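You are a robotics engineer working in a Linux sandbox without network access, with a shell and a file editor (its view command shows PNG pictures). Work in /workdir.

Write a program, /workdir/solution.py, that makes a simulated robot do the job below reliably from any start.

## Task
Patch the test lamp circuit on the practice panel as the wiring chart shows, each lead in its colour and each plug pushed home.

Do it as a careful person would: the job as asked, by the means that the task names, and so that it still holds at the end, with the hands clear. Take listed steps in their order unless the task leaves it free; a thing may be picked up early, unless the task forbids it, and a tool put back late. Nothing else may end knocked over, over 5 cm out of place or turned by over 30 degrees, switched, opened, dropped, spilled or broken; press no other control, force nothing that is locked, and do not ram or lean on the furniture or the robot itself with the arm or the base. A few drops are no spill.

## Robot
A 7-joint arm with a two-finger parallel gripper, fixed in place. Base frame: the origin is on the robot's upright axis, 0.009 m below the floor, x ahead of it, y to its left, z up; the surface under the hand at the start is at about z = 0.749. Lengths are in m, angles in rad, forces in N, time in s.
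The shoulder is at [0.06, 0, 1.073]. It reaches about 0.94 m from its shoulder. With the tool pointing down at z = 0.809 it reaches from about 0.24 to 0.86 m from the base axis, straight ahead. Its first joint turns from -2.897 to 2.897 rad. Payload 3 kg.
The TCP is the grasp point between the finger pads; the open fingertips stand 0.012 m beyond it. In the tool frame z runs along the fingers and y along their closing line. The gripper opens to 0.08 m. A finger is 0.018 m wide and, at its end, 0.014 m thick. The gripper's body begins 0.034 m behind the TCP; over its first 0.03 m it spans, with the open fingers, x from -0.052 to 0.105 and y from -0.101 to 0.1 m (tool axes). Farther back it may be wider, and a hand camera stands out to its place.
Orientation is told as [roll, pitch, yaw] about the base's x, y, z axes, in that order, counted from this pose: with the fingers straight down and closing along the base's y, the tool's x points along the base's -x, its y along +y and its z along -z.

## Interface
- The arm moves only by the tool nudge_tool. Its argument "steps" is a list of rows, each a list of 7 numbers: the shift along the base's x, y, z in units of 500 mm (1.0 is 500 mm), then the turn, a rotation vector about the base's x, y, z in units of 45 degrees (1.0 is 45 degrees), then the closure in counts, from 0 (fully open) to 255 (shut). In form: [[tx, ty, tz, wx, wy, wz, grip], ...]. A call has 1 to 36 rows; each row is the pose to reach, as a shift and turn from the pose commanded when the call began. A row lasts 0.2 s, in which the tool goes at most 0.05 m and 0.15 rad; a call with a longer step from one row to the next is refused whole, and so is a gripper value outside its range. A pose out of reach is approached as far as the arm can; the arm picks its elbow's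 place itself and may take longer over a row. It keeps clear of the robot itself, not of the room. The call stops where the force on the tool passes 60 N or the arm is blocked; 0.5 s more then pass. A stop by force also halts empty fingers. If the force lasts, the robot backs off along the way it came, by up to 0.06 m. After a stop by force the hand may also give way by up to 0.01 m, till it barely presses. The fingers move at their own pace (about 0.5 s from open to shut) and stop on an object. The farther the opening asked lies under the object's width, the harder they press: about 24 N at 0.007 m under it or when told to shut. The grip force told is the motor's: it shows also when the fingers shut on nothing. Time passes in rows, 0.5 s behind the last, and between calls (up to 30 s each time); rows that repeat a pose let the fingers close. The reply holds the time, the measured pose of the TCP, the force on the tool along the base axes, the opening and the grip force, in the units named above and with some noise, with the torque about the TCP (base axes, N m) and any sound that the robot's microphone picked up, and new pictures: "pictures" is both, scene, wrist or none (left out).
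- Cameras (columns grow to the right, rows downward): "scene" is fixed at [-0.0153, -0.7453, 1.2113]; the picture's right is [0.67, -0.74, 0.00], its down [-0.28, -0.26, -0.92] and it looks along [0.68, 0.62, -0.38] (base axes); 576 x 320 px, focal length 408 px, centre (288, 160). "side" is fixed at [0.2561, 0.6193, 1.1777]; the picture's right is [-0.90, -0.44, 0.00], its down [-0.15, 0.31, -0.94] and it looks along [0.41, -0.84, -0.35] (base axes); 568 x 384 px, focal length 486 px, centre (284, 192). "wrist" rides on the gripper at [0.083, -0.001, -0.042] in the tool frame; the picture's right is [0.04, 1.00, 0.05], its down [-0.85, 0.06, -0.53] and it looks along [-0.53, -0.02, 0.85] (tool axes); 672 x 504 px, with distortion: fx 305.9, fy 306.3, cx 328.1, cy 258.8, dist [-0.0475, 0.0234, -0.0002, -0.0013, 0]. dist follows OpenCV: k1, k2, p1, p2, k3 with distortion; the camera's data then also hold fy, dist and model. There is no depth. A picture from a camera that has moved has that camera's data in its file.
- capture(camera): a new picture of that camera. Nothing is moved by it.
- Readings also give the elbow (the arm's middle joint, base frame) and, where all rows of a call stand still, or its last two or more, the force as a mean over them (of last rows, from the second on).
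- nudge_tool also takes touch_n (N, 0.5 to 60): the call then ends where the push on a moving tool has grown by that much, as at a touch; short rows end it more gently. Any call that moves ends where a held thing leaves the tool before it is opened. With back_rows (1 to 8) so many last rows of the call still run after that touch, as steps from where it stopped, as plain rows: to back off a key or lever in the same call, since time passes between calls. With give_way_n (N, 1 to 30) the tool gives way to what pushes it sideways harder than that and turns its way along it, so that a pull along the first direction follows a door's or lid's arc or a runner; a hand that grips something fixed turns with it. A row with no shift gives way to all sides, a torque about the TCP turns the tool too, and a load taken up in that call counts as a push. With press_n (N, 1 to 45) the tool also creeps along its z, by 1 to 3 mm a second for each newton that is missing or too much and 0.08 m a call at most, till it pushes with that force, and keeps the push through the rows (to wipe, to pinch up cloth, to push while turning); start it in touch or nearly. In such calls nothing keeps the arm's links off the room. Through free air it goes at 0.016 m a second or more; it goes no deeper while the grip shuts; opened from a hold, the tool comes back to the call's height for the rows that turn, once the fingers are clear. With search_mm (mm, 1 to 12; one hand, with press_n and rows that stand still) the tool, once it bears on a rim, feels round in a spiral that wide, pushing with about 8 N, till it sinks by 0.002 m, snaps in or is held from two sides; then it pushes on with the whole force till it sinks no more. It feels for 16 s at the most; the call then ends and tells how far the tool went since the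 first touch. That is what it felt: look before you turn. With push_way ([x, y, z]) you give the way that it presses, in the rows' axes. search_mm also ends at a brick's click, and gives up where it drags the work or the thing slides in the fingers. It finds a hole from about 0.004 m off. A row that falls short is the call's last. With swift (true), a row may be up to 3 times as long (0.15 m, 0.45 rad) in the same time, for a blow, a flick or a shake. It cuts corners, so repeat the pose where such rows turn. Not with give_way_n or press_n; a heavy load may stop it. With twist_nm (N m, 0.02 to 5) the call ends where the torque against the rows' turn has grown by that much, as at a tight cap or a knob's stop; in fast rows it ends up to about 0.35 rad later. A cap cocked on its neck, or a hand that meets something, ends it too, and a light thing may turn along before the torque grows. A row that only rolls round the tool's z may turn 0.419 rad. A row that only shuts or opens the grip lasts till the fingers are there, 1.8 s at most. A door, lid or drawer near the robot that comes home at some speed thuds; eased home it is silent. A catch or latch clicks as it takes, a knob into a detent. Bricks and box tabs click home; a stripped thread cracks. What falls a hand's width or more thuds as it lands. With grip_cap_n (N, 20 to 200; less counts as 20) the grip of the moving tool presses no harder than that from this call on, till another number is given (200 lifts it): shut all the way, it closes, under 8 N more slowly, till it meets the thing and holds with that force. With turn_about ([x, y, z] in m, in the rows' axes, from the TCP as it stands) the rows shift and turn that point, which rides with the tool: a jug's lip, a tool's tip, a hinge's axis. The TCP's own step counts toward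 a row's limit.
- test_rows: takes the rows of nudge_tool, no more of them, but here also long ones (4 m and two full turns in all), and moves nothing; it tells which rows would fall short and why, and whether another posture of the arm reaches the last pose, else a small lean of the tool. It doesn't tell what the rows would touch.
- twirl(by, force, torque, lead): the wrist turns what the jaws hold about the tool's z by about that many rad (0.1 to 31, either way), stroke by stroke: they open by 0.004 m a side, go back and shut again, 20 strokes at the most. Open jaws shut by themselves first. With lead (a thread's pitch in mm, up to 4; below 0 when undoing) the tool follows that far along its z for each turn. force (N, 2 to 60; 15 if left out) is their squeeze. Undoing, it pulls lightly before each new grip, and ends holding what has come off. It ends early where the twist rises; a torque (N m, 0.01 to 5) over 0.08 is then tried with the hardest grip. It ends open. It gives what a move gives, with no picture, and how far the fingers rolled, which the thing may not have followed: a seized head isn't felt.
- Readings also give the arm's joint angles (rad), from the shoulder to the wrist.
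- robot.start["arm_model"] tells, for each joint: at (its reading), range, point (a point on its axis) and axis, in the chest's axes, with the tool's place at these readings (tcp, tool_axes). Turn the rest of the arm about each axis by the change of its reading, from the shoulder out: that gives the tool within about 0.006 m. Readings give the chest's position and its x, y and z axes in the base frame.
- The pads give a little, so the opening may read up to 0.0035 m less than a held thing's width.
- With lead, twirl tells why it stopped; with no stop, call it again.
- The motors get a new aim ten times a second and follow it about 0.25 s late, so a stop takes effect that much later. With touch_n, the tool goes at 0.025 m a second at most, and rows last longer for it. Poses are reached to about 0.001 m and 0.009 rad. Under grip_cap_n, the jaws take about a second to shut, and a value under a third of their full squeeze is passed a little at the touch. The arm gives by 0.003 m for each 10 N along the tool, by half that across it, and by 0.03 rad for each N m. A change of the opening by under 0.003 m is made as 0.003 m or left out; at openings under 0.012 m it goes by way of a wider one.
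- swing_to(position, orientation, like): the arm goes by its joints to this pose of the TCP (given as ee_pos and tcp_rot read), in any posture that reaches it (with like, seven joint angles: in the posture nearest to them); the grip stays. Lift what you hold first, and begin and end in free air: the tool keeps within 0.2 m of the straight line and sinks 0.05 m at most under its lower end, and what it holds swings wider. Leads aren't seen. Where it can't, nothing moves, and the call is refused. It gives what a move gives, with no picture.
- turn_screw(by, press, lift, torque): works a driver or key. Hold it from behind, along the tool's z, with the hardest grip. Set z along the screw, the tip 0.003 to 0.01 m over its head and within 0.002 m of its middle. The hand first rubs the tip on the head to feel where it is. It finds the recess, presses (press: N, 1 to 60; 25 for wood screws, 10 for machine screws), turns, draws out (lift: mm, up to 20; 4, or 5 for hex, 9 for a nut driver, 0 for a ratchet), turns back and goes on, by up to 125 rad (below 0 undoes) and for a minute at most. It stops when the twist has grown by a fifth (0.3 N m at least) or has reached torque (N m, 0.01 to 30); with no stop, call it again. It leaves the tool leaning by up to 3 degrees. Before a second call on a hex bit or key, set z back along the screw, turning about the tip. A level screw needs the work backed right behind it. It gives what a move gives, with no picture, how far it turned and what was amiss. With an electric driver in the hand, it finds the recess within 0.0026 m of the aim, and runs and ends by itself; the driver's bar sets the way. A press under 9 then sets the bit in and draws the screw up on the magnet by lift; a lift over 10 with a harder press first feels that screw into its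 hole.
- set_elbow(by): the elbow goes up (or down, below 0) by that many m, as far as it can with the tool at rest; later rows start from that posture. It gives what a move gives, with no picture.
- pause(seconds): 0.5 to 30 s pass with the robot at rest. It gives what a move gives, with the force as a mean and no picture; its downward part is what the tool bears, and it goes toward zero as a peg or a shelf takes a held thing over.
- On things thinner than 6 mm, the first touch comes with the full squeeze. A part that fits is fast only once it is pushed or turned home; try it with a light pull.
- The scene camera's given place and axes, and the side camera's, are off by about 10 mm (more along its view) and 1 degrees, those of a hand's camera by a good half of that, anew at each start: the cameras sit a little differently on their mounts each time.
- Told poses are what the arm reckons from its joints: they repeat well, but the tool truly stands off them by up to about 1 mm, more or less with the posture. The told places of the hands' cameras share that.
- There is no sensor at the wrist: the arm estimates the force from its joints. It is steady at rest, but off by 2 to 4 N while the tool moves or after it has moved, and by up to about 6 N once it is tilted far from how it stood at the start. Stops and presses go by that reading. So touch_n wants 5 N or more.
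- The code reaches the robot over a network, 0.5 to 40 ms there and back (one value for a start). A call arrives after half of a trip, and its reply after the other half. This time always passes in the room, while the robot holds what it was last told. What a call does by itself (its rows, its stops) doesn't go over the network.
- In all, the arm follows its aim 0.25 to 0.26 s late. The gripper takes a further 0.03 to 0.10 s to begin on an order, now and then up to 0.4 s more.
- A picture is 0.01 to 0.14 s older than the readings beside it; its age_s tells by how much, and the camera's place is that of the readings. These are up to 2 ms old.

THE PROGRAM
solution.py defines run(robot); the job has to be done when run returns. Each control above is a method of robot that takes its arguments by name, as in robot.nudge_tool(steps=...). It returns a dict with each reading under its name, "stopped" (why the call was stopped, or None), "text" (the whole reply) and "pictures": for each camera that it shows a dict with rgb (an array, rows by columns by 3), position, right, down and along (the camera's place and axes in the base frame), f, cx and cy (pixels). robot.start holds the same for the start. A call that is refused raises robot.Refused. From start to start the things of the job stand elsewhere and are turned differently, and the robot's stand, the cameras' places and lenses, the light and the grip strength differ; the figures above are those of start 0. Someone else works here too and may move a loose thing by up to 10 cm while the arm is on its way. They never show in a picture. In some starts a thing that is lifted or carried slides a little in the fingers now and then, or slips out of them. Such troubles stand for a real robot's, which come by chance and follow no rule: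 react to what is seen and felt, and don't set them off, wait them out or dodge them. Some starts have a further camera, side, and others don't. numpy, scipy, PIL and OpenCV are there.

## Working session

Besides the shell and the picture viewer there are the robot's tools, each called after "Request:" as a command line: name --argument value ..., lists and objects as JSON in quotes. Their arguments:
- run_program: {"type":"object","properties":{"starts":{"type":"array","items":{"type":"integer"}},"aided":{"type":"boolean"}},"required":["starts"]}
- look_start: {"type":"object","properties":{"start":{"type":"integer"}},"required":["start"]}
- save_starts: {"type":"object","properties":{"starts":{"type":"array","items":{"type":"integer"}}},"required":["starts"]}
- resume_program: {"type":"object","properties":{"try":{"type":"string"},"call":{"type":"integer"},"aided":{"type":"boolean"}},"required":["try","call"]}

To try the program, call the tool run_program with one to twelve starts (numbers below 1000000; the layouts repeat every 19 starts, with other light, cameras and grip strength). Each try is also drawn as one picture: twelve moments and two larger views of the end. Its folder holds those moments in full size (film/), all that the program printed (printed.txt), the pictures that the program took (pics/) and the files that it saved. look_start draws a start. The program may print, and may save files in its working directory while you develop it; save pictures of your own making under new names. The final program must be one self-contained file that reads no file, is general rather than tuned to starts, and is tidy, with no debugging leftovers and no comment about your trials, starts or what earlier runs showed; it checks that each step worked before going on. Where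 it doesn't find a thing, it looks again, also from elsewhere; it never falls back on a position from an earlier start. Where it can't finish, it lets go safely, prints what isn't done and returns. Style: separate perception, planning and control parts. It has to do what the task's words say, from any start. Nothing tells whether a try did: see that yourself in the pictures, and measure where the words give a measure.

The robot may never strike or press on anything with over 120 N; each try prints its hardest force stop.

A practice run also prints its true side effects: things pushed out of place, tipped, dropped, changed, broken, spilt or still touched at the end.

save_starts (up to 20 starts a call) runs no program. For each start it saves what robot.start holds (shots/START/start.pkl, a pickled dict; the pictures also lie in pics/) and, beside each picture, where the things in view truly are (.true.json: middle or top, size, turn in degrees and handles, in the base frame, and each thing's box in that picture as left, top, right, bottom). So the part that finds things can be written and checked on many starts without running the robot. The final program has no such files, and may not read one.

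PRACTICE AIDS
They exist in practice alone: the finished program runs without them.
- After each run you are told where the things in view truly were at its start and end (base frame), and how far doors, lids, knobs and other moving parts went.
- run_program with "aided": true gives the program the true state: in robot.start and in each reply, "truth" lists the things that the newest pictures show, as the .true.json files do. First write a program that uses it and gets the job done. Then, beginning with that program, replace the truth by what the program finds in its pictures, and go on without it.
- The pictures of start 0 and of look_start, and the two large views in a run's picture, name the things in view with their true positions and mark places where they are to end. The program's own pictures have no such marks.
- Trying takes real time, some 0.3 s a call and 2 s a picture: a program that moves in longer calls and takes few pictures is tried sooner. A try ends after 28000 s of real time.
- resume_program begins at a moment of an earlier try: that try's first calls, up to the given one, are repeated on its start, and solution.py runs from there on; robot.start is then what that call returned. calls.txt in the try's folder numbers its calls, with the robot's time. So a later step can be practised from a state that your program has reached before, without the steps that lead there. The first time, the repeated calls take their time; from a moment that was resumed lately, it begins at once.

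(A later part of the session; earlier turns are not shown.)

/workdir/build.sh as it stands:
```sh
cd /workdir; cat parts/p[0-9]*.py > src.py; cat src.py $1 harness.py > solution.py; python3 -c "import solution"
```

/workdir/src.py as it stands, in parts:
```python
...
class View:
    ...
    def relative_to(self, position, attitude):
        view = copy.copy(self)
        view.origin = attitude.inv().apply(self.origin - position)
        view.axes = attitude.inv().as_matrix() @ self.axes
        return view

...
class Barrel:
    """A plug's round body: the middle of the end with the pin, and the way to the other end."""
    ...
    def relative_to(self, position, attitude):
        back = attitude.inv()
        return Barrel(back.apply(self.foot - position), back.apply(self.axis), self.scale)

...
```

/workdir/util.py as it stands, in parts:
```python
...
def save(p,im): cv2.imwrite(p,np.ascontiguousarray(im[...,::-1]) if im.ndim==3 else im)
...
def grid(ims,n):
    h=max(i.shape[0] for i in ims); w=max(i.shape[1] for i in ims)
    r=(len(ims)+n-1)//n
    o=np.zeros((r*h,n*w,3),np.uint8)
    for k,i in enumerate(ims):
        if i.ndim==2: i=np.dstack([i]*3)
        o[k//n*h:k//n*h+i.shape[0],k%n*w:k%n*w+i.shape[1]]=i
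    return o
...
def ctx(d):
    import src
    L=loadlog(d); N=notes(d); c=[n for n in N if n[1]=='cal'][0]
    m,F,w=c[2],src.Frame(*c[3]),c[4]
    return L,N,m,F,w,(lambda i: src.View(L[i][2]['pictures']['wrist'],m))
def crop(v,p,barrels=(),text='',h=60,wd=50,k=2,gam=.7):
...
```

View /workdir/v/a.png

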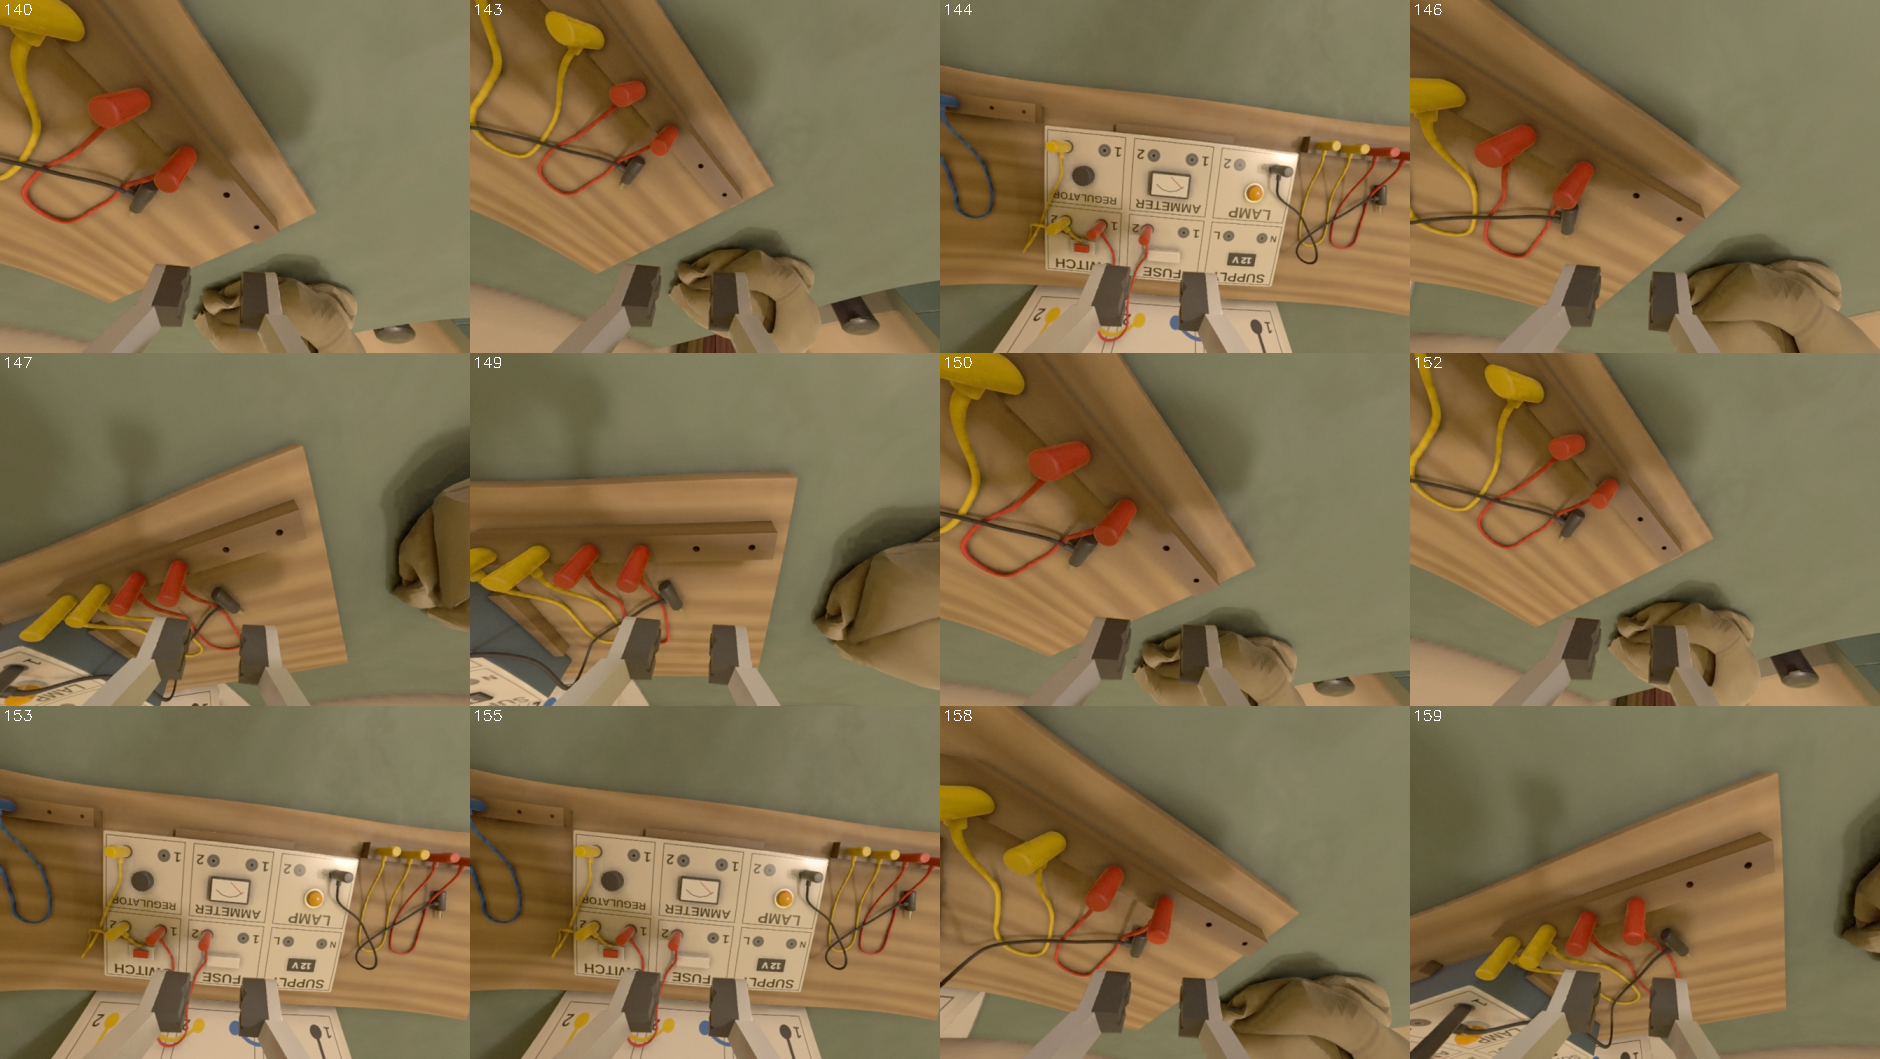

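View /workdir/v/b.png

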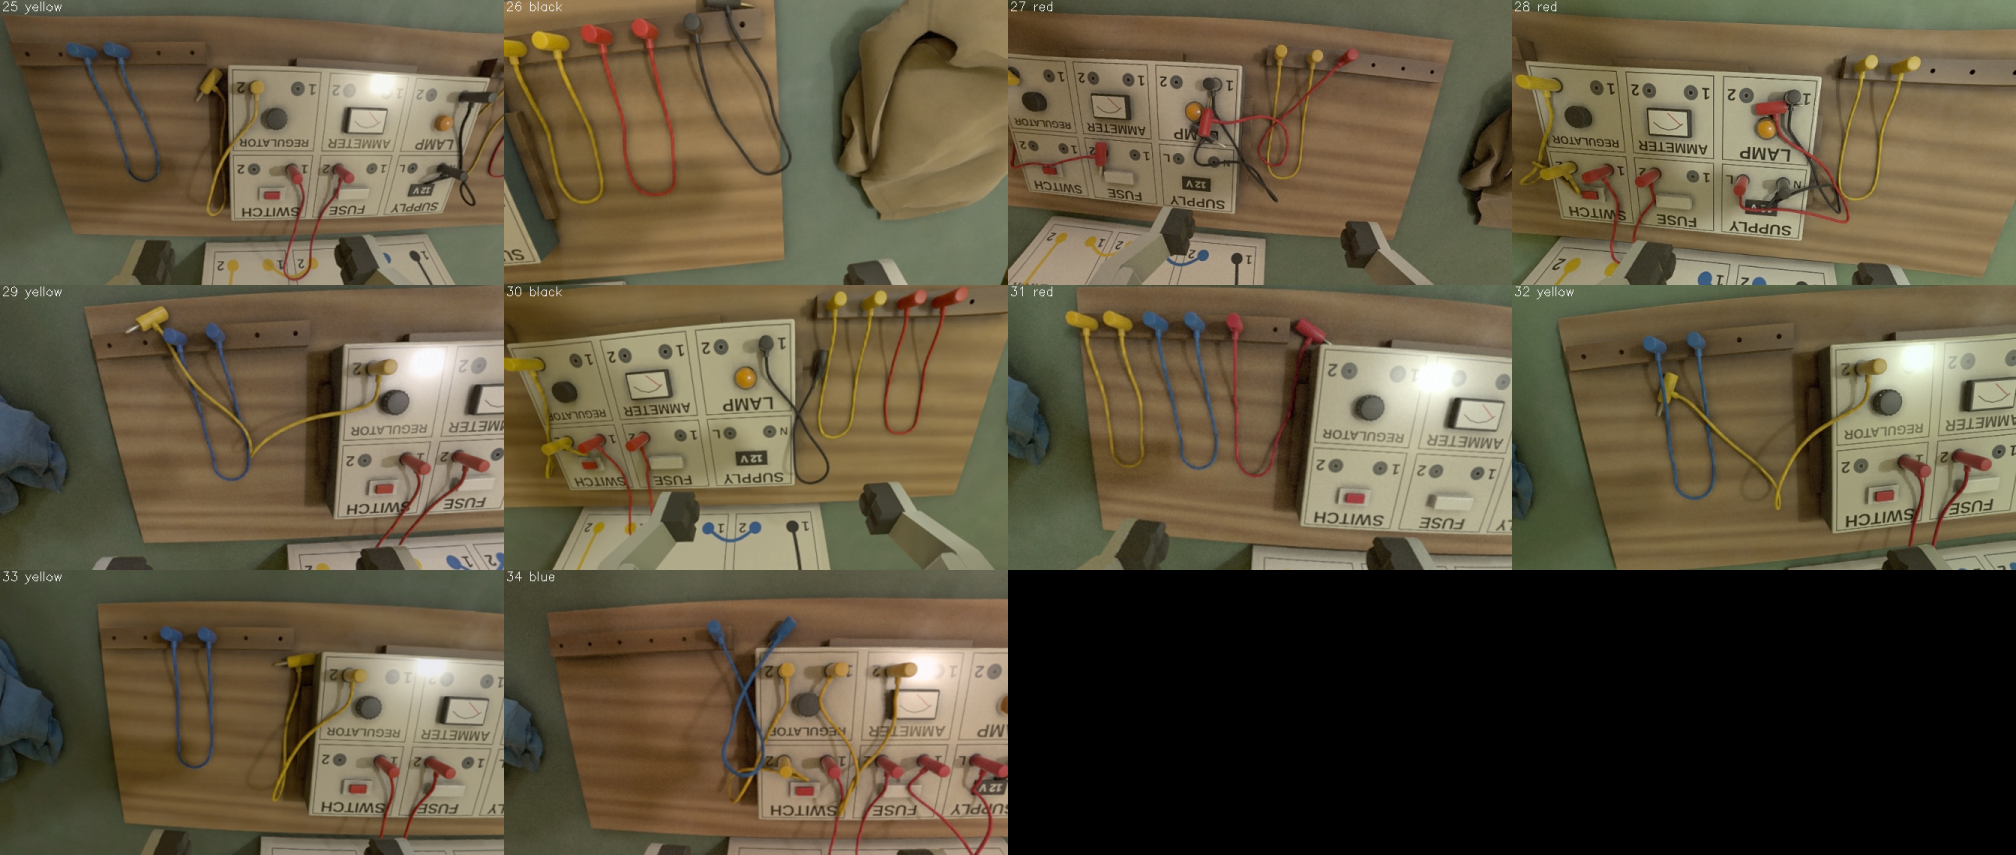

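```bash
cd /workdir; sh build.sh
```

```text
(no output)
```

Request:
run_program --starts '[212,213,214,215,216,217,218,219,220,221,222,223]'

```text
start 212: the program ran to its end; ended at 437 s after 234 calls; force stops 0; side effects: none; picture: runs/015_start212/film.png
truly, at the start (base frame, m): red patch lead middle [0.455, 0.546, 0.763]; red patch plug middle [0.384, 0.489, 0.778], turned -61.0 degrees; red patch plug middle [0.364, 0.522, 0.778], turned -60.0 degrees; red patch lead middle [0.722, 0.11, 0.763]; red patch plug middle [0.631, 0.085, 0.778], turned -60.0 degrees; red patch plug middle [0.65, 0.052, 0.778], turned -61.0 degrees; yellow patch lead middle [0.487, 0.494, 0.763]; yellow patch plug middle [0.424, 0.424, 0.778], turned -57.0 degrees; yellow patch plug middle [0.403, 0.457, 0.778], turned -57.0 degrees; yellow patch lead middle [0.794, -0.008, 0.763]; yellow patch plug middle [0.71, -0.046, 0.778], turned -56.0 degrees; yellow patch plug middle [0.73, -0.078, 0.778], turned -57.0 degrees; blue patch lead middle [0.761, 0.045, 0.763]; blue patch plug middle [0.67, 0.02, 0.778], turned -60.0 degrees; blue patch plug middle [0.69, -0.013, 0.778], turned -61.0 degrees; black patch lead middle [0.415, 0.612, 0.763]
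truly, at the end (base frame, m): red patch lead middle [0.669, 0.413, 0.816]; red patch plug middle [0.627, 0.342, 0.8], turned -102.0 degrees; red patch plug middle [0.596, 0.393, 0.8], turned -67.0 degrees; red patch lead middle [0.746, 0.318, 0.797]; red patch plug middle [0.651, 0.303, 0.8], turned -61.0 degrees; red patch plug middle [0.681, 0.252, 0.8], turned -28.0 degrees; yellow patch lead middle [0.661, 0.268, 0.806]; yellow patch plug middle [0.601, 0.204, 0.8], turned -84.0 degrees; yellow patch plug middle [0.571, 0.254, 0.8], turned -55.0 degrees; yellow patch lead middle [0.724, 0.195, 0.791]; yellow patch plug middle [0.705, 0.213, 0.8], turned -15.0 degrees; yellow patch plug middle [0.625, 0.165, 0.8], turned -55.0 degrees; blue patch lead middle [0.6, 0.369, 0.802]; blue patch plug middle [0.516, 0.344, 0.8], turned -24.0 degrees; blue patch plug middle [0.547, 0.294, 0.8], turned -31.0 degrees; black patch lead middle [0.566, 0.457, 0.792]
[234] All leads are patched and home.

start 213: the program ran to its end; ended at 458 s after 251 calls; force stops 0; side effects: none; picture: runs/015_start213/film.png
truly, at the start (base frame, m): red patch lead middle [0.688, 0.18, 0.763]; red patch plug middle [0.596, 0.18, 0.779], turned -100.0 degrees; red patch plug middle [0.601, 0.219, 0.779], turned -100.0 degrees; red patch lead middle [0.618, -0.336, 0.763]; red patch plug middle [0.53, -0.304, 0.779], turned -98.0 degrees; red patch plug middle [0.525, -0.343, 0.779], turned -98.0 degrees; yellow patch lead middle [0.677, 0.101, 0.763]; yellow patch plug middle [0.585, 0.101, 0.779], turned -100.0 degrees; yellow patch plug middle [0.591, 0.141, 0.779], turned -99.0 degrees; yellow patch lead middle [0.597, -0.492, 0.763]; yellow patch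 plug middle [0.509, -0.46, 0.779], turned -98.0 degrees; yellow patch plug middle [0.503, -0.499, 0.779], turned -98.0 degrees; blue patch lead middle [0.607, -0.414, 0.763]; blue patch plug middle [0.519, -0.382, 0.779], turned -98.0 degrees; blue patch plug middle [0.514, -0.421, 0.779], turned -98.0 degrees; black patch lead middle [0.7, 0.271, 0.763]
truly, at the end (base frame, m): red patch lead middle [0.772, -0.07, 0.821]; red patch plug middle [0.694, -0.096, 0.802], turned -142.0 degrees; red patch plug middle [0.703, -0.036, 0.802], turned -105.0 degrees; red patch lead middle [0.773, -0.186, 0.802]; red patch plug middle [0.688, -0.143, 0.801], turned -95.0 degrees; red patch plug middle [0.68, -0.204, 0.802], turned -65.0 degrees; yellow patch lead middle [0.672, -0.178, 0.807]; yellow patch plug middle [0.584, -0.191, 0.802], turned -126.0 degrees; yellow patch plug middle [0.592, -0.13, 0.802], turned -102.0 degrees; yellow patch lead middle [0.675, -0.278, 0.794]; yellow patch plug middle [0.673, -0.251, 0.802], turned -41.0 degrees; yellow patch plug middle [0.578, -0.237, 0.802], turned -96.0 degrees; blue patch lead middle [0.678, -0.042, 0.811]; blue patch plug middle [0.607, -0.023, 0.801], turned -19.0 degrees; blue patch plug middle [0.599, -0.083, 0.802], turned -71.0 degrees; black patch lead middle [0.718, 0.037, 0.795]
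[251] All leads are patched and home.

start 214: the program ran to its end; ended at 452 s after 245 calls; force stops 0; side effects: none; picture: runs/015_start214/film.png
truly, at the start (base frame, m): red patch lead middle [0.562, 0.414, 0.772]; red patch plug middle [0.481, 0.367, 0.787], turned -74.0 degrees; red patch plug middle [0.471, 0.403, 0.787], turned -74.0 degrees; red patch lead middle [0.686, -0.083, 0.772]; red patch plug middle [0.592, -0.08, 0.787], turned -78.0 degrees; red patch plug middle [0.6, -0.116, 0.787], turned -78.0 degrees; yellow patch lead middle [0.579, 0.343, 0.772]; yellow patch plug middle [0.499, 0.295, 0.787], turned -75.0 degrees; yellow patch plug middle [0.489, 0.331, 0.787], turned -73.0 degrees; yellow patch lead middle [0.718, -0.213, 0.772]; yellow patch plug middle [0.627, -0.224, 0.787], turned -73.0 degrees; yellow patch plug middle [0.637, -0.26, 0.787], turned -74.0 degrees; blue patch lead middle [0.7, -0.141, 0.772]; blue patch plug middle [0.609, -0.152, 0.787], turned -74.0 degrees; blue patch plug middle [0.619, -0.188, 0.787], turned -74.0 degrees; black patch lead middle [0.548, 0.472, 0.772]
truly, at the end (base frame, m): red patch lead middle [0.726, 0.215, 0.822]; red patch plug middle [0.663, 0.16, 0.808], turned -120.0 degrees; red patch plug middle [0.649, 0.216, 0.808], turned -74.0 degrees; red patch lead middle [0.77, 0.102, 0.804]; red patch plug middle [0.674, 0.117, 0.808], turned -79.0 degrees; red patch plug middle [0.688, 0.061, 0.808], turned -47.0 degrees; yellow patch lead middle [0.676, 0.084, 0.81]; yellow patch plug middle [0.599, 0.039, 0.808], turned -101.0 degrees; yellow patch plug middle [0.585, 0.095, 0.808], turned -70.0 degrees; yellow patch lead middle [0.714, -0.006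, 0.799]; yellow patch plug middle [0.698, 0.017, 0.808], turned -30.0 degrees; yellow patch plug middle [0.61, -0.005, 0.808], turned -73.0 degrees; blue patch lead middle [0.648, 0.193, 0.81]; blue patch plug middle [0.561, 0.194, 0.808], turned -41.0 degrees; blue patch plug middle [0.575, 0.138, 0.808], turned -46.0 degrees; black patch lead middle [0.641, 0.286, 0.801]
[245] All leads are patched and home.

start 215: the program ran to its end; ended at 481 s after 240 calls; force stops 0; side effects: none; picture: runs/015_start215/film.png
truly, at the start (base frame, m): red patch lead middle [0.646, 0.188, 0.773]; red patch plug middle [0.555, 0.182, 0.788], turned -95.0 degrees; red patch plug middle [0.558, 0.22, 0.788], turned -95.0 degrees; red patch lead middle [0.617, -0.316, 0.773]; red patch plug middle [0.527, -0.285, 0.788], turned -95.0 degrees; red patch plug middle [0.525, -0.323, 0.788], turned -96.0 degrees; yellow patch lead middle [0.642, 0.113, 0.773]; yellow patch plug middle [0.551, 0.107, 0.788], turned -95.0 degrees; yellow patch plug middle [0.553, 0.144, 0.788], turned -95.0 degrees; yellow patch lead middle [0.608, -0.454, 0.773]; yellow patch plug middle [0.518, -0.436, 0.788], turned -91.0 degrees; yellow patch plug middle [0.516, -0.474, 0.788], turned -92.0 degrees; blue patch lead middle [0.613, -0.377, 0.773]; blue patch plug middle [0.523, -0.361, 0.788], turned -91.0 degrees; blue patch plug middle [0.521, -0.398, 0.788], turned -92.0 degrees; black patch lead middle [0.652, 0.271, 0.773]
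truly, at the end (base frame, m): red patch lead middle [0.741, 0.026, 0.818]; red patch plug middle [0.69, -0.04, 0.809], turned -101.0 degrees; red patch plug middle [0.672, -0.016, 0.809], turned -98.0 degrees; red patch lead middle [0.615, -0.302, 0.781]; red patch plug middle [0.522, -0.292, 0.788], turned -75.0 degrees; red patch plug middle [0.525, -0.325, 0.788], turned -87.0 degrees; yellow patch lead middle [0.656, -0.158, 0.811]; yellow patch plug middle [0.57, -0.173, 0.809], turned -123.0 degrees; yellow patch plug middle [0.573, -0.114, 0.809], turned -101.0 degrees; yellow patch lead middle [0.662, -0.252, 0.801]; yellow patch plug middle [0.659, -0.223, 0.81], turned -41.0 degrees; yellow patch plug middle [0.567, -0.218, 0.809], turned -88.0 degrees; blue patch lead middle [0.612, -0.377, 0.773]; blue patch plug middle [0.523, -0.361, 0.788], turned -91.0 degrees; blue patch plug middle [0.52, -0.398, 0.788], turned -89.0 degrees; black patch lead middle [0.684, 0.056, 0.804]
[21] With a red plug: the arm was stopped: stopped in row 4: the held thing left the tool; the commanded pose is now the measured one.
[29] With a red plug: the plug was not found in its hole.
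[37] With a red plug: the plug was not found in its hole.
[42] Going on without it: gave up on a red lead.
[226] Going on without it: the lead is too short to reach from the rack.
[240] Not done: red lead from FUSE 2 to SWITCH 1.
[240] Not done: red lead from SUPPLY L to FUSE 1.
[240] Not done: blue lead from LAMP 2 to AMMETER 1.

start 216: the program ran to its end; ended at 434 s after 239 calls; force stops 0; side effects: none; picture: runs/015_start216/film.png
truly, at the start (base frame, m): red patch lead middle [0.604, 0.214, 0.763]; red patch plug middle [0.515, 0.19, 0.779], turned -85.0 degrees; red patch plug middle [0.511, 0.229, 0.779], turned -84.0 degrees; red patch lead middle [0.666, -0.298, 0.763]; red patch plug middle [0.573, -0.296, 0.779], turned -81.0 degrees; red patch plug middle [0.578, -0.335, 0.779], turned -82.0 degrees; yellow patch lead middle [0.613, 0.135, 0.763]; yellow patch plug middle [0.524, 0.112, 0.779], turned -85.0 degrees; yellow patch plug middle [0.52, 0.151, 0.779], turned -85.0 degrees; yellow patch lead middle [0.684, -0.453, 0.763]; yellow patch plug middle [0.592, -0.452, 0.779], turned -82.0 degrees; yellow patch plug middle [0.597, -0.492, 0.779], turned -81.0 degrees; blue patch lead middle [0.676, -0.39, 0.763]; blue patch plug middle [0.583, -0.374, 0.779], turned -85.0 degrees; blue patch plug middle [0.587, -0.413, 0.779], turned -85.0 degrees; black patch lead middle [0.595, 0.292, 0.763]
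truly, at the end (base frame, m): red patch lead middle [0.753, -0.005, 0.809]; red patch plug middle [0.68, -0.053, 0.802], turned -123.0 degrees; red patch plug middle [0.673, 0.008, 0.802], turned -88.0 degrees; red patch lead middle [0.779, -0.13, 0.797]; red patch plug middle [0.686, -0.1, 0.802], turned -82.0 degrees; red patch plug middle [0.693, -0.16, 0.802], turned -55.0 degrees; yellow patch lead middle [0.679, -0.136, 0.804]; yellow patch plug middle [0.597, -0.172, 0.802], turned -109.0 degrees; yellow patch plug middle [0.59, -0.111, 0.802], turned -87.0 degrees; yellow patch lead middle [0.705, -0.234, 0.791]; yellow patch plug middle [0.699, -0.207, 0.802], turned -43.0 degrees; yellow patch plug middle [0.603, -0.219, 0.802], turned -80.0 degrees; blue patch lead middle [0.664, -0.017, 0.802]; blue patch plug middle [0.577, -0.003, 0.802], turned -52.0 degrees; blue patch plug middle [0.584, -0.064, 0.802], turned -60.0 degrees; black patch lead middle [0.664, 0.086, 0.79]
[239] All leads are patched and home.

start 217: the program ran to its end; ended at 458 s after 249 calls; force stops 0; side effects: none; picture: runs/015_start217/film.png
truly, at the start (base frame, m): red patch lead middle [0.655, 0.197, 0.759]; red patch plug middle [0.563, 0.179, 0.774], turned -93.0 degrees; red patch plug middle [0.566, 0.217, 0.774], turned -93.0 degrees; red patch lead middle [0.608, -0.318, 0.759]; red patch plug middle [0.519, -0.291, 0.774], turned -95.0 degrees; red patch plug middle [0.516, -0.329, 0.774], turned -95.0 degrees; yellow patch lead middle [0.648, 0.121, 0.759]; yellow patch plug middle [0.556, 0.103, 0.774], turned -93.0 degrees; yellow patch plug middle [0.559, 0.141, 0.774], turned -93.0 degrees; yellow patch lead middle [0.594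, -0.462, 0.759]; yellow patch plug middle [0.505, -0.443, 0.774], turned -93.0 degrees; yellow patch plug middle [0.502, -0.481, 0.774], turned -93.0 degrees; blue patch lead middle [0.601, -0.386, 0.759]; blue patch plug middle [0.512, -0.367, 0.774], turned -93.0 degrees; blue patch plug middle [0.509, -0.405, 0.774], turned -94.0 degrees; black patch lead middle [0.662, 0.272, 0.759]
truly, at the end (base frame, m): red patch lead middle [0.746, -0.051, 0.809]; red patch plug middle [0.669, -0.084, 0.796], turned -138.0 degrees; red patch plug middle [0.675, -0.025, 0.796], turned -94.0 degrees; red patch lead middle [0.751, -0.174, 0.791]; red patch plug middle [0.665, -0.129, 0.796], turned -96.0 degrees; red patch plug middle [0.659, -0.188, 0.796], turned -66.0 degrees; yellow patch lead middle [0.654, -0.161, 0.798]; yellow patch plug middle [0.567, -0.179, 0.796], turned -121.0 degrees; yellow patch plug middle [0.572, -0.121, 0.796], turned -92.0 degrees; yellow patch lead middle [0.658, -0.261, 0.787]; yellow patch plug middle [0.655, -0.233, 0.796], turned -48.0 degrees; yellow patch plug middle [0.562, -0.225, 0.796], turned -90.0 degrees; blue patch lead middle [0.664, -0.047, 0.797]; blue patch plug middle [0.582, -0.016, 0.796], turned -61.0 degrees; blue patch plug middle [0.576, -0.075, 0.796], turned -67.0 degrees; black patch lead middle [0.689, 0.046, 0.788]
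[249] All leads are patched and home.

start 218: the program ran to its end; ended at 515 s after 291 calls; force stops 2, the hardest at 60 N; side effects: none; picture: runs/015_start218/film.png
truly, at the start (base frame, m): red patch lead middle [0.606, 0.249, 0.767]; red patch plug middle [0.518, 0.222, 0.782], turned -82.0 degrees; red patch plug middle [0.512, 0.26, 0.782], turned -82.0 degrees; red patch lead middle [0.69, -0.247, 0.767]; red patch plug middle [0.598, -0.252, 0.782], turned -78.0 degrees; red patch plug middle [0.605, -0.29, 0.782], turned -79.0 degrees; yellow patch lead middle [0.616, 0.187, 0.767]; yellow patch plug middle [0.531, 0.146, 0.782], turned -79.0 degrees; yellow patch plug middle [0.524, 0.184, 0.782], turned -79.0 degrees; yellow patch lead middle [0.718, -0.415, 0.767]; yellow patch plug middle [0.624, -0.405, 0.782], turned -82.0 degrees; yellow patch plug middle [0.63, -0.443, 0.782], turned -82.0 degrees; blue patch lead middle [0.703, -0.325, 0.767]; blue patch plug middle [0.611, -0.328, 0.782], turned -78.0 degrees; blue patch plug middle [0.618, -0.366, 0.782], turned -79.0 degrees; black patch lead middle [0.593, 0.326, 0.767]
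truly, at the end (base frame, m): red patch lead middle [0.764, 0.037, 0.795]; red patch plug middle [0.691, -0.008, 0.805], turned -120.0 degrees; red patch plug middle [0.681, 0.051, 0.805], turned -87.0 degrees; red patch lead middle [0.792, -0.085, 0.795]; red patch plug middle [0.699, -0.054, 0.805], turned -78.0 degrees; red patch plug middle [0.709, -0.113, 0.805], turned -55.0 degrees; yellow patch lead middle [0.695, -0.087, 0.806]; yellow patch plug middle [0.615, -0.129, 0.805], turned -98.0 degrees; yellow patch plug middle [0.605, -0.07, 0.805], turned -79.0 degrees; yellow patch lead middle [0.724, -0.189, 0.794]; yellow patch plug middle [0.716, -0.159, 0.805], turned -41.0 degrees; yellow patch plug middle [0.623, -0.175, 0.805], turned -82.0 degrees; blue patch lead middle [0.674, 0.026, 0.805]; blue patch plug middle [0.588, 0.036, 0.805], turned -52.0 degrees; blue patch plug middle [0.597, -0.024, 0.805], turned -57.0 degrees; black patch lead middle [0.668, 0.128, 0.793]
[291] All leads are patched and home.

start 219: the program ran to its end; ended at 450 s after 245 calls; force stops 0; side effects: none; picture: runs/015_start219/film.png
truly, at the start (base frame, m): red patch lead middle [0.644, 0.213, 0.772]; red patch plug middle [0.554, 0.198, 0.787], turned -90.0 degrees; red patch plug middle [0.553, 0.236, 0.787], turned -90.0 degrees; red patch lead middle [0.664, -0.279, 0.772]; red patch plug middle [0.572, -0.271, 0.787], turned -85.0 degrees; red patch plug middle [0.574, -0.309, 0.787], turned -86.0 degrees; yellow patch lead middle [0.646, 0.152, 0.772]; yellow patch plug middle [0.557, 0.122, 0.787], turned -86.0 degrees; yellow patch plug middle [0.555, 0.16, 0.787], turned -86.0 degrees; yellow patch lead middle [0.67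, -0.431, 0.772]; yellow patch plug middle [0.578, -0.423, 0.787], turned -86.0 degrees; yellow patch plug middle [0.58, -0.46, 0.787], turned -86.0 degrees; blue patch lead middle [0.666, -0.354, 0.772]; blue patch plug middle [0.575, -0.347, 0.787], turned -86.0 degrees; blue patch plug middle [0.577, -0.385, 0.787], turned -86.0 degrees; black patch lead middle [0.641, 0.296, 0.772]
truly, at the end (base frame, m): red patch lead middle [0.773, -0.013, 0.799]; red patch plug middle [0.693, -0.047, 0.809], turned -123.0 degrees; red patch plug middle [0.691, 0.012, 0.809], turned -93.0 degrees; red patch lead middle [0.784, -0.131, 0.799]; red patch plug middle [0.695, -0.092, 0.809], turned -85.0 degrees; red patch plug middle [0.697, -0.151, 0.809], turned -63.0 degrees; yellow patch lead middle [0.689, -0.127, 0.81]; yellow patch plug middle [0.605, -0.154, 0.809], turned -109.0 degrees; yellow patch plug middle [0.602, -0.096, 0.809], turned -86.0 degrees; yellow patch lead middle [0.703, -0.232, 0.797]; yellow patch plug middle [0.699, -0.196, 0.809], turned -55.0 degrees; yellow patch plug middle [0.606, -0.2, 0.809], turned -85.0 degrees; blue patch lead middle [0.684, -0.013, 0.809]; blue patch plug middle [0.598, 0.008, 0.809], turned -64.0 degrees; blue patch plug middle [0.6, -0.05, 0.809], turned -66.0 degrees; black patch lead middle [0.691, 0.089, 0.797]
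[245] All leads are patched and home.

start 220: the program ran to its end; ended at 943 s after 510 calls; force stops 0; side effects: none; picture: runs/015_start220/film.png
truly, at the start (base frame, m): red patch lead middle [0.615, 0.368, 0.775]; red patch plug middle [0.529, 0.329, 0.791], turned -81.0 degrees; red patch plug middle [0.524, 0.369, 0.791], turned -81.0 degrees; red patch lead middle [0.686, -0.163, 0.775]; red patch plug middle [0.593, -0.162, 0.791], turned -80.0 degrees; red patch plug middle [0.599, -0.202, 0.791], turned -81.0 degrees; yellow patch lead middle [0.628, 0.275, 0.775]; yellow patch plug middle [0.539, 0.25, 0.791], turned -84.0 degrees; yellow patch plug middle [0.534, 0.29, 0.791], turned -84.0 degrees; yellow patch lead middle [0.706, -0.322, 0.775]; yellow patch plug middle [0.614, -0.321, 0.791], turned -81.0 degrees; yellow patch plug middle [0.62, -0.361, 0.791], turned -81.0 degrees; blue patch lead middle [0.698, -0.258, 0.775]; blue patch plug middle [0.604, -0.242, 0.791], turned -84.0 degrees; blue patch plug middle [0.609, -0.281, 0.791], turned -85.0 degrees; black patch lead middle [0.607, 0.432, 0.775]
truly, at the end (base frame, m): red patch lead middle [0.773, 0.127, 0.826]; red patch plug middle [0.699, 0.085, 0.814], turned -126.0 degrees; red patch plug middle [0.691, 0.147, 0.814], turned -97.0 degrees; red patch lead middle [0.741, -0.034, 0.818]; red patch plug middle [0.705, 0.038, 0.814], turned -86.0 degrees; red patch plug middle [0.713, -0.024, 0.814], turned -41.0 degrees; yellow patch lead middle [0.696, 0.006, 0.82]; yellow patch plug middle [0.616, -0.037, 0.814], turned -107.0 degrees; yellow patch plug middle [0.608, 0.025, 0.814], turned -74.0 degrees; yellow patch lead middle [0.726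, -0.097, 0.806]; yellow patch plug middle [0.72, -0.072, 0.814], turned -15.0 degrees; yellow patch plug middle [0.623, -0.084, 0.814], turned -79.0 degrees; blue patch lead middle [0.673, 0.132, 0.822]; blue patch plug middle [0.594, 0.134, 0.814], turned -16.0 degrees; blue patch plug middle [0.602, 0.073, 0.814], turned -56.0 degrees; black patch lead middle [0.684, 0.221, 0.808]
[39] With a red plug: the pin did not find its hole.
[61] With a red plug: the pin did not find its hole.
[157] With a yellow plug: the pin did not find its hole.
[289] With a yellow plug: the pin did not find its hole.
[313] With a yellow plug: the pin did not find its hole.
[420] With a blue plug: the pin did not find its hole.
[446] With a blue plug: the pin did not find its hole.
[510] All leads are patched and home.

start 221: the program ran to its end; ended at 470 s after 257 calls; force stops 0; side effects: none; picture: runs/015_start221/film.png
truly, at the start (base frame, m): red patch lead middle [0.584, 0.393, 0.767]; red patch plug middle [0.497, 0.365, 0.782], turned -82.0 degrees; red patch plug middle [0.49, 0.404, 0.782], turned -82.0 degrees; red patch lead middle [0.675, -0.116, 0.767]; red patch plug middle [0.582, -0.113, 0.782], turned -80.0 degrees; red patch plug middle [0.589, -0.152, 0.782], turned -80.0 degrees; yellow patch lead middle [0.595, 0.33, 0.767]; yellow patch plug middle [0.511, 0.288, 0.782], turned -78.0 degrees; yellow patch plug middle [0.503, 0.326, 0.782], turned -78.0 degrees; yellow patch lead middle [0.703, -0.271, 0.767]; yellow patch plug middle [0.609, -0.268, 0.782], turned -80.0 degrees; yellow patch plug middle [0.616, -0.306, 0.782], turned -80.0 degrees; blue patch lead middle [0.687, -0.186, 0.767]; blue patch plug middle [0.596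, -0.19, 0.782], turned -78.0 degrees; blue patch plug middle [0.603, -0.229, 0.782], turned -78.0 degrees; black patch lead middle [0.569, 0.478, 0.767]
truly, at the end (base frame, m): red patch lead middle [0.748, 0.182, 0.796]; red patch plug middle [0.674, 0.134, 0.805], turned -117.0 degrees; red patch plug middle [0.663, 0.194, 0.805], turned -85.0 degrees; red patch lead middle [0.776, 0.057, 0.797]; red patch plug middle [0.682, 0.088, 0.805], turned -80.0 degrees; red patch plug middle [0.693, 0.028, 0.805], turned -53.0 degrees; yellow patch lead middle [0.678, 0.052, 0.806]; yellow patch plug middle [0.599, 0.011, 0.805], turned -102.0 degrees; yellow patch plug middle [0.588, 0.071, 0.805], turned -78.0 degrees; yellow patch lead middle [0.708, -0.049, 0.793]; yellow patch plug middle [0.701, -0.018, 0.805], turned -44.0 degrees; yellow patch plug middle [0.607, -0.035, 0.805], turned -80.0 degrees; blue patch lead middle [0.657, 0.167, 0.804]; blue patch plug middle [0.569, 0.177, 0.805], turned -53.0 degrees; blue patch plug middle [0.58, 0.117, 0.805], turned -61.0 degrees; black patch lead middle [0.65, 0.274, 0.793]
[257] All leads are patched and home.

start 222: the program ran to its end; ended at 438 s after 239 calls; force stops 0; side effects: none; picture: runs/015_start222/film.png
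truly, at the start (base frame, m): red patch lead middle [0.636, 0.224, 0.772]; red patch plug middle [0.547, 0.193, 0.787], turned -86.0 degrees; red patch plug middle [0.545, 0.231, 0.787], turned -85.0 degrees; red patch lead middle [0.661, -0.286, 0.772]; red patch plug middle [0.569, -0.278, 0.787], turned -85.0 degrees; red patch plug middle [0.571, -0.316, 0.787], turned -86.0 degrees; yellow patch lead middle [0.64, 0.147, 0.772]; yellow patch plug middle [0.551, 0.117, 0.787], turned -85.0 degrees; yellow patch plug middle [0.549, 0.155, 0.787], turned -85.0 degrees; yellow patch lead middle [0.669, -0.444, 0.772]; yellow patch plug middle [0.577, -0.43, 0.787], turned -87.0 degrees; yellow patch plug middle [0.579, -0.468, 0.787], turned -87.0 degrees; blue patch lead middle [0.665, -0.375, 0.772]; blue patch plug middle [0.573, -0.354, 0.787], turned -89.0 degrees; blue patch plug middle [0.575, -0.392, 0.787], turned -90.0 degrees; black patch lead middle [0.634, 0.292, 0.772]
truly, at the end (base frame, m): red patch lead middle [0.762, -0.011, 0.826]; red patch plug middle [0.689, -0.051, 0.809], turned -130.0 degrees; red patch plug middle [0.686, 0.007, 0.809], turned -86.0 degrees; red patch lead middle [0.783, -0.122, 0.808]; red patch plug middle [0.691, -0.097, 0.809], turned -84.0 degrees; red patch plug middle [0.694, -0.156, 0.809], turned -58.0 degrees; yellow patch lead middle [0.684, -0.131, 0.816]; yellow patch plug middle [0.601, -0.16, 0.809], turned -117.0 degrees; yellow patch plug middle [0.598, -0.101, 0.809], turned -85.0 degrees; yellow patch lead middle [0.705, -0.23, 0.801]; yellow patch plug middle [0.696, -0.201, 0.809], turned -36.0 degrees; yellow patch plug middle [0.603, -0.206, 0.809], turned -92.0 degrees; blue patch lead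 middle [0.679, -0.017, 0.81]; blue patch plug middle [0.593, 0.003, 0.809], turned -57.0 degrees; blue patch plug middle [0.596, -0.056, 0.809], turned -60.0 degrees; black patch lead middle [0.691, 0.081, 0.803]
[239] All leads are patched and home.

start 223: the program ran to its end; ended at 612 s after 328 calls; force stops 1, the hardest at 60 N; side effects: none; picture: runs/015_start223/film.png
truly, at the start (base frame, m): red patch lead middle [0.691, 0.135, 0.767]; red patch plug middle [0.597, 0.131, 0.782], turned -102.0 degrees; red patch plug middle [0.606, 0.168, 0.782], turned -102.0 degrees; red patch lead middle [0.568, -0.358, 0.767]; red patch plug middle [0.483, -0.325, 0.782], turned -102.0 degrees; red patch plug middle [0.474, -0.361, 0.782], turned -103.0 degrees; yellow patch lead middle [0.673, 0.062, 0.767]; yellow patch plug middle [0.579, 0.057, 0.782], turned -103.0 degrees; yellow patch plug middle [0.588, 0.094, 0.782], turned -102.0 degrees; yellow patch lead middle [0.532, -0.504, 0.767]; yellow patch plug middle [0.446, -0.472, 0.782], turned -102.0 degrees; yellow patch plug middle [0.437, -0.508, 0.782], turned -103.0 degrees; blue patch lead middle [0.546, -0.446, 0.767]; blue patch plug middle [0.465, -0.398, 0.782], turned -105.0 degrees; blue patch plug middle [0.455, -0.435, 0.782], turned -106.0 degrees; black patch lead middle [0.707, 0.194, 0.767]
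truly, at the end (base frame, m): red patch lead middle [0.746, -0.129, 0.819]; red patch plug middle [0.662, -0.143, 0.804], turned -147.0 degrees; red patch plug middle [0.676, -0.086, 0.804], turned -106.0 degrees; red patch lead middle [0.731, -0.24, 0.805]; red patch plug middle [0.651, -0.187, 0.804], turned -98.0 degrees; red patch plug middle [0.637, -0.244, 0.804], turned -85.0 degrees; yellow patch lead middle [0.629, -0.208, 0.824]; yellow patch plug middle [0.546, -0.221, 0.804], turned -140.0 degrees; yellow patch plug middle [0.561, -0.165, 0.804], turned -78.0 degrees; yellow patch lead middle [0.628, -0.315, 0.797]; yellow patch plug middle [0.625, -0.288, 0.804], turned -42.0 degrees; yellow patch plug middle [0.536, -0.266, 0.804], turned -99.0 degrees; blue patch lead middle [0.663, -0.105, 0.807]; blue patch plug middle [0.586, -0.064, 0.804], turned -68.0 degrees; blue patch plug middle [0.572, -0.12, 0.804], turned -78.0 degrees; black patch lead middle [0.701, -0.017, 0.799]
[35] With a red plug: the pin did not find its hole.
[328] All leads are patched and home.
```

```bash
cd /workdir; python3 marg.py 015_start{212..223} | cut -c1-260
```

```text
015_start212 snaps 12 follow0.5 [-0.2 -0.7 -0.5 -0.3  0.3 -0.4 -0.2  0.7 -0.7 -0.9 -0.5 -0.7]
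015_start213 snaps 12 follow0.2 [-0.5 -0.9 -0.5 -0.1 -0.5 -0.9 -0.5  0.2  0.1 -0.8 -0.6 -1.1]
015_start214 snaps 12 follow0.3 [ 0.1 -0.5 -0.1  0.1  0.1 -0.4 -0.7  0.2 -0.9 -1.  -1.1 -0.5]
015_start215 snaps 7 follow0.3 NOlocate@27 NOlocate@29 follow0.3 NOlocate@35 NOlocate@37 follow0.1 SLID5@54:0deg[ 1.3 -0.1 -1.2] SLID11@74:-3deg[ 2.9  0.3 -2.5] felt11:10 SLID11@85:20deg[-1.5  0.   1.3] felt11:4 SLID0@106:-0deg[ 1.6  0.2 -1.3] SLID6@126:0deg[ 
015_start216 snaps 12 follow0.1 [ 0.  -0.6 -1.  -0.2  0.5 -0.6 -0.3  1.8 -0.5 -0.5 -0.6 -0.1]
015_start217 snaps 12 felt10:4 felt8:7 follow0.3 [-0.4 -0.5 -0.6 -0.4 -0.1 -0.5 -0.5 -0.2 -0.2 -0.4 -0.3  0. ]
015_start218 snaps 12 SLID11@79:-0deg[ 0.3 -0.1 -0.1] T@217:0.7S follow1.0 T@287:0.6 [-1.1 -1.2 -1.9  0.2  0.3 -0.5 -1.2  3.6  0.1 -0.9 -0.6  0. ]
015_start219 snaps 12 felt9:4 follow0.4 [-0.3 -0.5 -0.5  0.7  0.8 -0.3 -0.  -0.3 -0.6 -0.3 -0.5 -0.1]
015_start220 snaps 12 SLID9@18:-3deg[ 2.1  0.4 -2.1] SLID9@30:14deg[ 2.8  0.3 -1.3] SLID9@43:0deg[-3.1 -0.2  1.2] SLID9@53:3deg[-1.1  0.1  0.8] felt9:13 SLID9@65:14deg[ 0.6  0.  -0.5] felt9:9 T@83:0.4S SLID10@96:-0deg[ 2.   0.2 -2.3] SLID5@116:None SLID11@137:
015_start221 snaps 12 felt8:6 follow0.5 [-0.6 -1.3 -1.1  0.1  0.  -0.7 -0.6  0.3 -0.9 -1.2 -1.3 -0.4]
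015_start222 snaps 12 follow0.3 [ 0.4 -0.4  0.4  0.1  0.3  0.   0.1 -0.2 -0.5  0.1  0.2  1. ]
015_start223 snaps 12 SLID9@19:-3deg[ 3.4  0.2 -3.8] SLID9@49:11deg[-2.9  0.   2.3] SLID10@69:-5deg[ 1.5  0.1 -1.5] felt10:12 SLID10@82:20deg[-3.1  0.   0.9] T@99:0.7S SLID5@110:-3deg[-1.1 -0.   0.1] SLID11@129:0deg[ 0.1  0.1 -0.3] SLID0@148:0deg[ 0.9  0.1 -0.
Fcarry   [3.1 3.7 2.6 3.9 3.5 2.8 3.9 2.8 4.1 3.  4.2 2.8 3.3]
enter    [-1.  -1.5 -1.  -3.1 -3.8 -3.9 -2.2 -0.2 -3.  -3.7 -6.4 -2.7 -3.1]
griperr  [1.  1.1 1.  1.1 1.2 1.1 0.9 0.9 0.7 1.2 0.9 1.3 1. ]
held     [1.3 3.  1.4 1.6 0.7 0.8 0.6 0.8 0.7 1.1 1.  0.9 1. ]
hole     [0.3 0.5 0.9 0.9 0.9 0.8 1.  0.8 0.8 1.2 0.8 0.9 0.9]
lean     [ 0.9  5.6  9.3  9.7  9.3 10.1  9.4  9.7  9.4 10.3  1.   0.9  9.3]
lift     [0.6 0.7 1.2 1.  1.2 0.8 1.3 1.3 1.2 1.1 0.6 0.8 1.3]
miss%    [50.  53.3 53.3 56.7 40.  36.7 33.3 43.3 43.3 43.3 33.3 46.7 36.7]
push     [42.2 41.5 39.5 37.9 35.5 31.7 36.9 33.2 43.2 37.5 42.4 40.4]
```

```bash
cd /workdir; python3 marg.py 015_start{215,220,223} | head -3; cat > t24.py <<'E'
from util import *
from src import *
import sys
ims=[]
for d in sys.argv[1:]:
    L,N,m,F,w,V=ctx('runs/'+d)
    def HV(i):
        r=L[i][2]; return V(i).relative_to(np.array(r['ee_pos']),Rotation.from_euler('xyz',r['tcp_rot']))
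    for n in N:
        if n[1]=='slid':
            i=n[0]-2; v=HV(i); b=n[3] and Barrel(*n[3])
            im=crop(v,np.array([0,0,-.022]),[None,b],f'{d[-3:]}:{i} '+(f'{np.degrees(b.pitch):.0f}' if b else ''),h=85,wd=40,k=2.0 and 2)
            ims.append(im)
save('v/a.png',grid(ims[:36],12))
E
python3 t24.py 015_start220
```

```text
015_start215 snaps 7 follow0.3 NOlocate@27 NOlocate@29 follow0.3 NOlocate@35 NOlocate@37 follow0.1 SLID5@54:0deg[ 1.3 -0.1 -1.2] SLID11@74:-3deg[ 2.9  0.3 -2.5] felt11:10 SLID11@85:20deg[-1.5  0.   1.3] felt11:4 SLID0@106:-0deg[ 1.6  0.2 -1.3] SLID6@126:0deg[ 1.7  0.2 -1.2] SLID7@148:0deg[ 2.5  0.3 -2.4] SLID8@169:-0deg[ 3.5  0.6 -2.9] felt8:11 T@186:-8.1 SLID3@198:3deg[ 2.5  0.1 -2.3] felt3:4 SLID4@218:-0deg[ 2.3  0.3 -1.6] follow1.2 T@236:-23.7 [ 1.   0.4 -0.7  1.4  0.9  0.2  0.1]
015_start220 snaps 12 SLID9@18:-3deg[ 2.1  0.4 -2.1] SLID9@30:14deg[ 2.8  0.3 -1.3] SLID9@43:0deg[-3.1 -0.2  1.2] SLID9@53:3deg[-1.1  0.1  0.8] felt9:13 SLID9@65:14deg[ 0.6  0.  -0.5] felt9:9 T@83:0.4S SLID10@96:-0deg[ 2.   0.2 -2.3] SLID5@116:None SLID11@137:-3deg[ 2.9 -0.1 -3.1] SLID11@149:None SLID11@161:11deg[-2.7  0.6  2. ] SLID0@184:3deg[ 2.1  0.5 -1.8] SLID6@204:-3deg[ 0.5  0.6 -0.6] SLID7@225:2deg[ 1.6  0.4 -1.5] SLID8@245:None SLID3@267:-0deg[ 3.2  0.5 -2.4] SLID3@279:3deg[-0.4  0.1  0. ] SLID3@293:6deg[-0.6  0.1  0.3] SLID3@303:11deg[ 1.8  0.3 -0.8] SLID3@317:11deg[-0.7 -0.2  0.2] SLID3@327:14deg[-0.3  0.   0.3] T@345:0.4S SLID4@356:-0deg[ 2.   0.4 -1.6] SLIDP@377:None SLID2@398:3deg[ 4.3  0.5 -3. ] SLID2@410:3deg[ 0.2  0.5 -0.6] SLID2@424:-0deg[-2.3 -0.2  1.1] SLID2@436:6deg[-1.  -0.1  0.7] SLID2@450:9deg[-0.1 -0.   0.4] felt2:13 SLID2@463:17deg[-1.5 -0.1  1.5] SLID1@484:0deg[ 3.6  0.4 -3.1] SLID1@494:3deg[-1.5  0.1  1. ] follow0.3 [-0.2 -0.1 -0.7 -1.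  -0.  -0.6 -0.5 -0.3 -0.9  0.6 -0.   0.3]
015_start223 snaps 12 SLID9@19:-3deg[ 3.4  0.2 -3.8] SLID9@49:11deg[-2.9  0.   2.3] SLID10@69:-5deg[ 1.5  0.1 -1.5] felt10:12 SLID10@82:20deg[-3.1  0.   0.9] T@99:0.7S SLID5@110:-3deg[-1.1 -0.   0.1] SLID11@129:0deg[ 0.1  0.1 -0.3] SLID0@148:0deg[ 0.9  0.1 -0.2] SLID6@170:0deg[ 3.3  0.1 -2.4] SLID3@227:3deg[ 2.7  0.1 -2.1] T@242:0.9S SLID4@255:0deg[ 2.6  0.1 -1.2] SLIDP@273:-5deg[-2.3  0.1  0.8] SLID2@293:3deg[-0.   0.1 -0.4] follow0.3 [-0.2 -0.4 -0.6 -0.2 -0.7 -0.8  0.1 -0.1 -0.9 -0.5 -0.3 -0.3]
```

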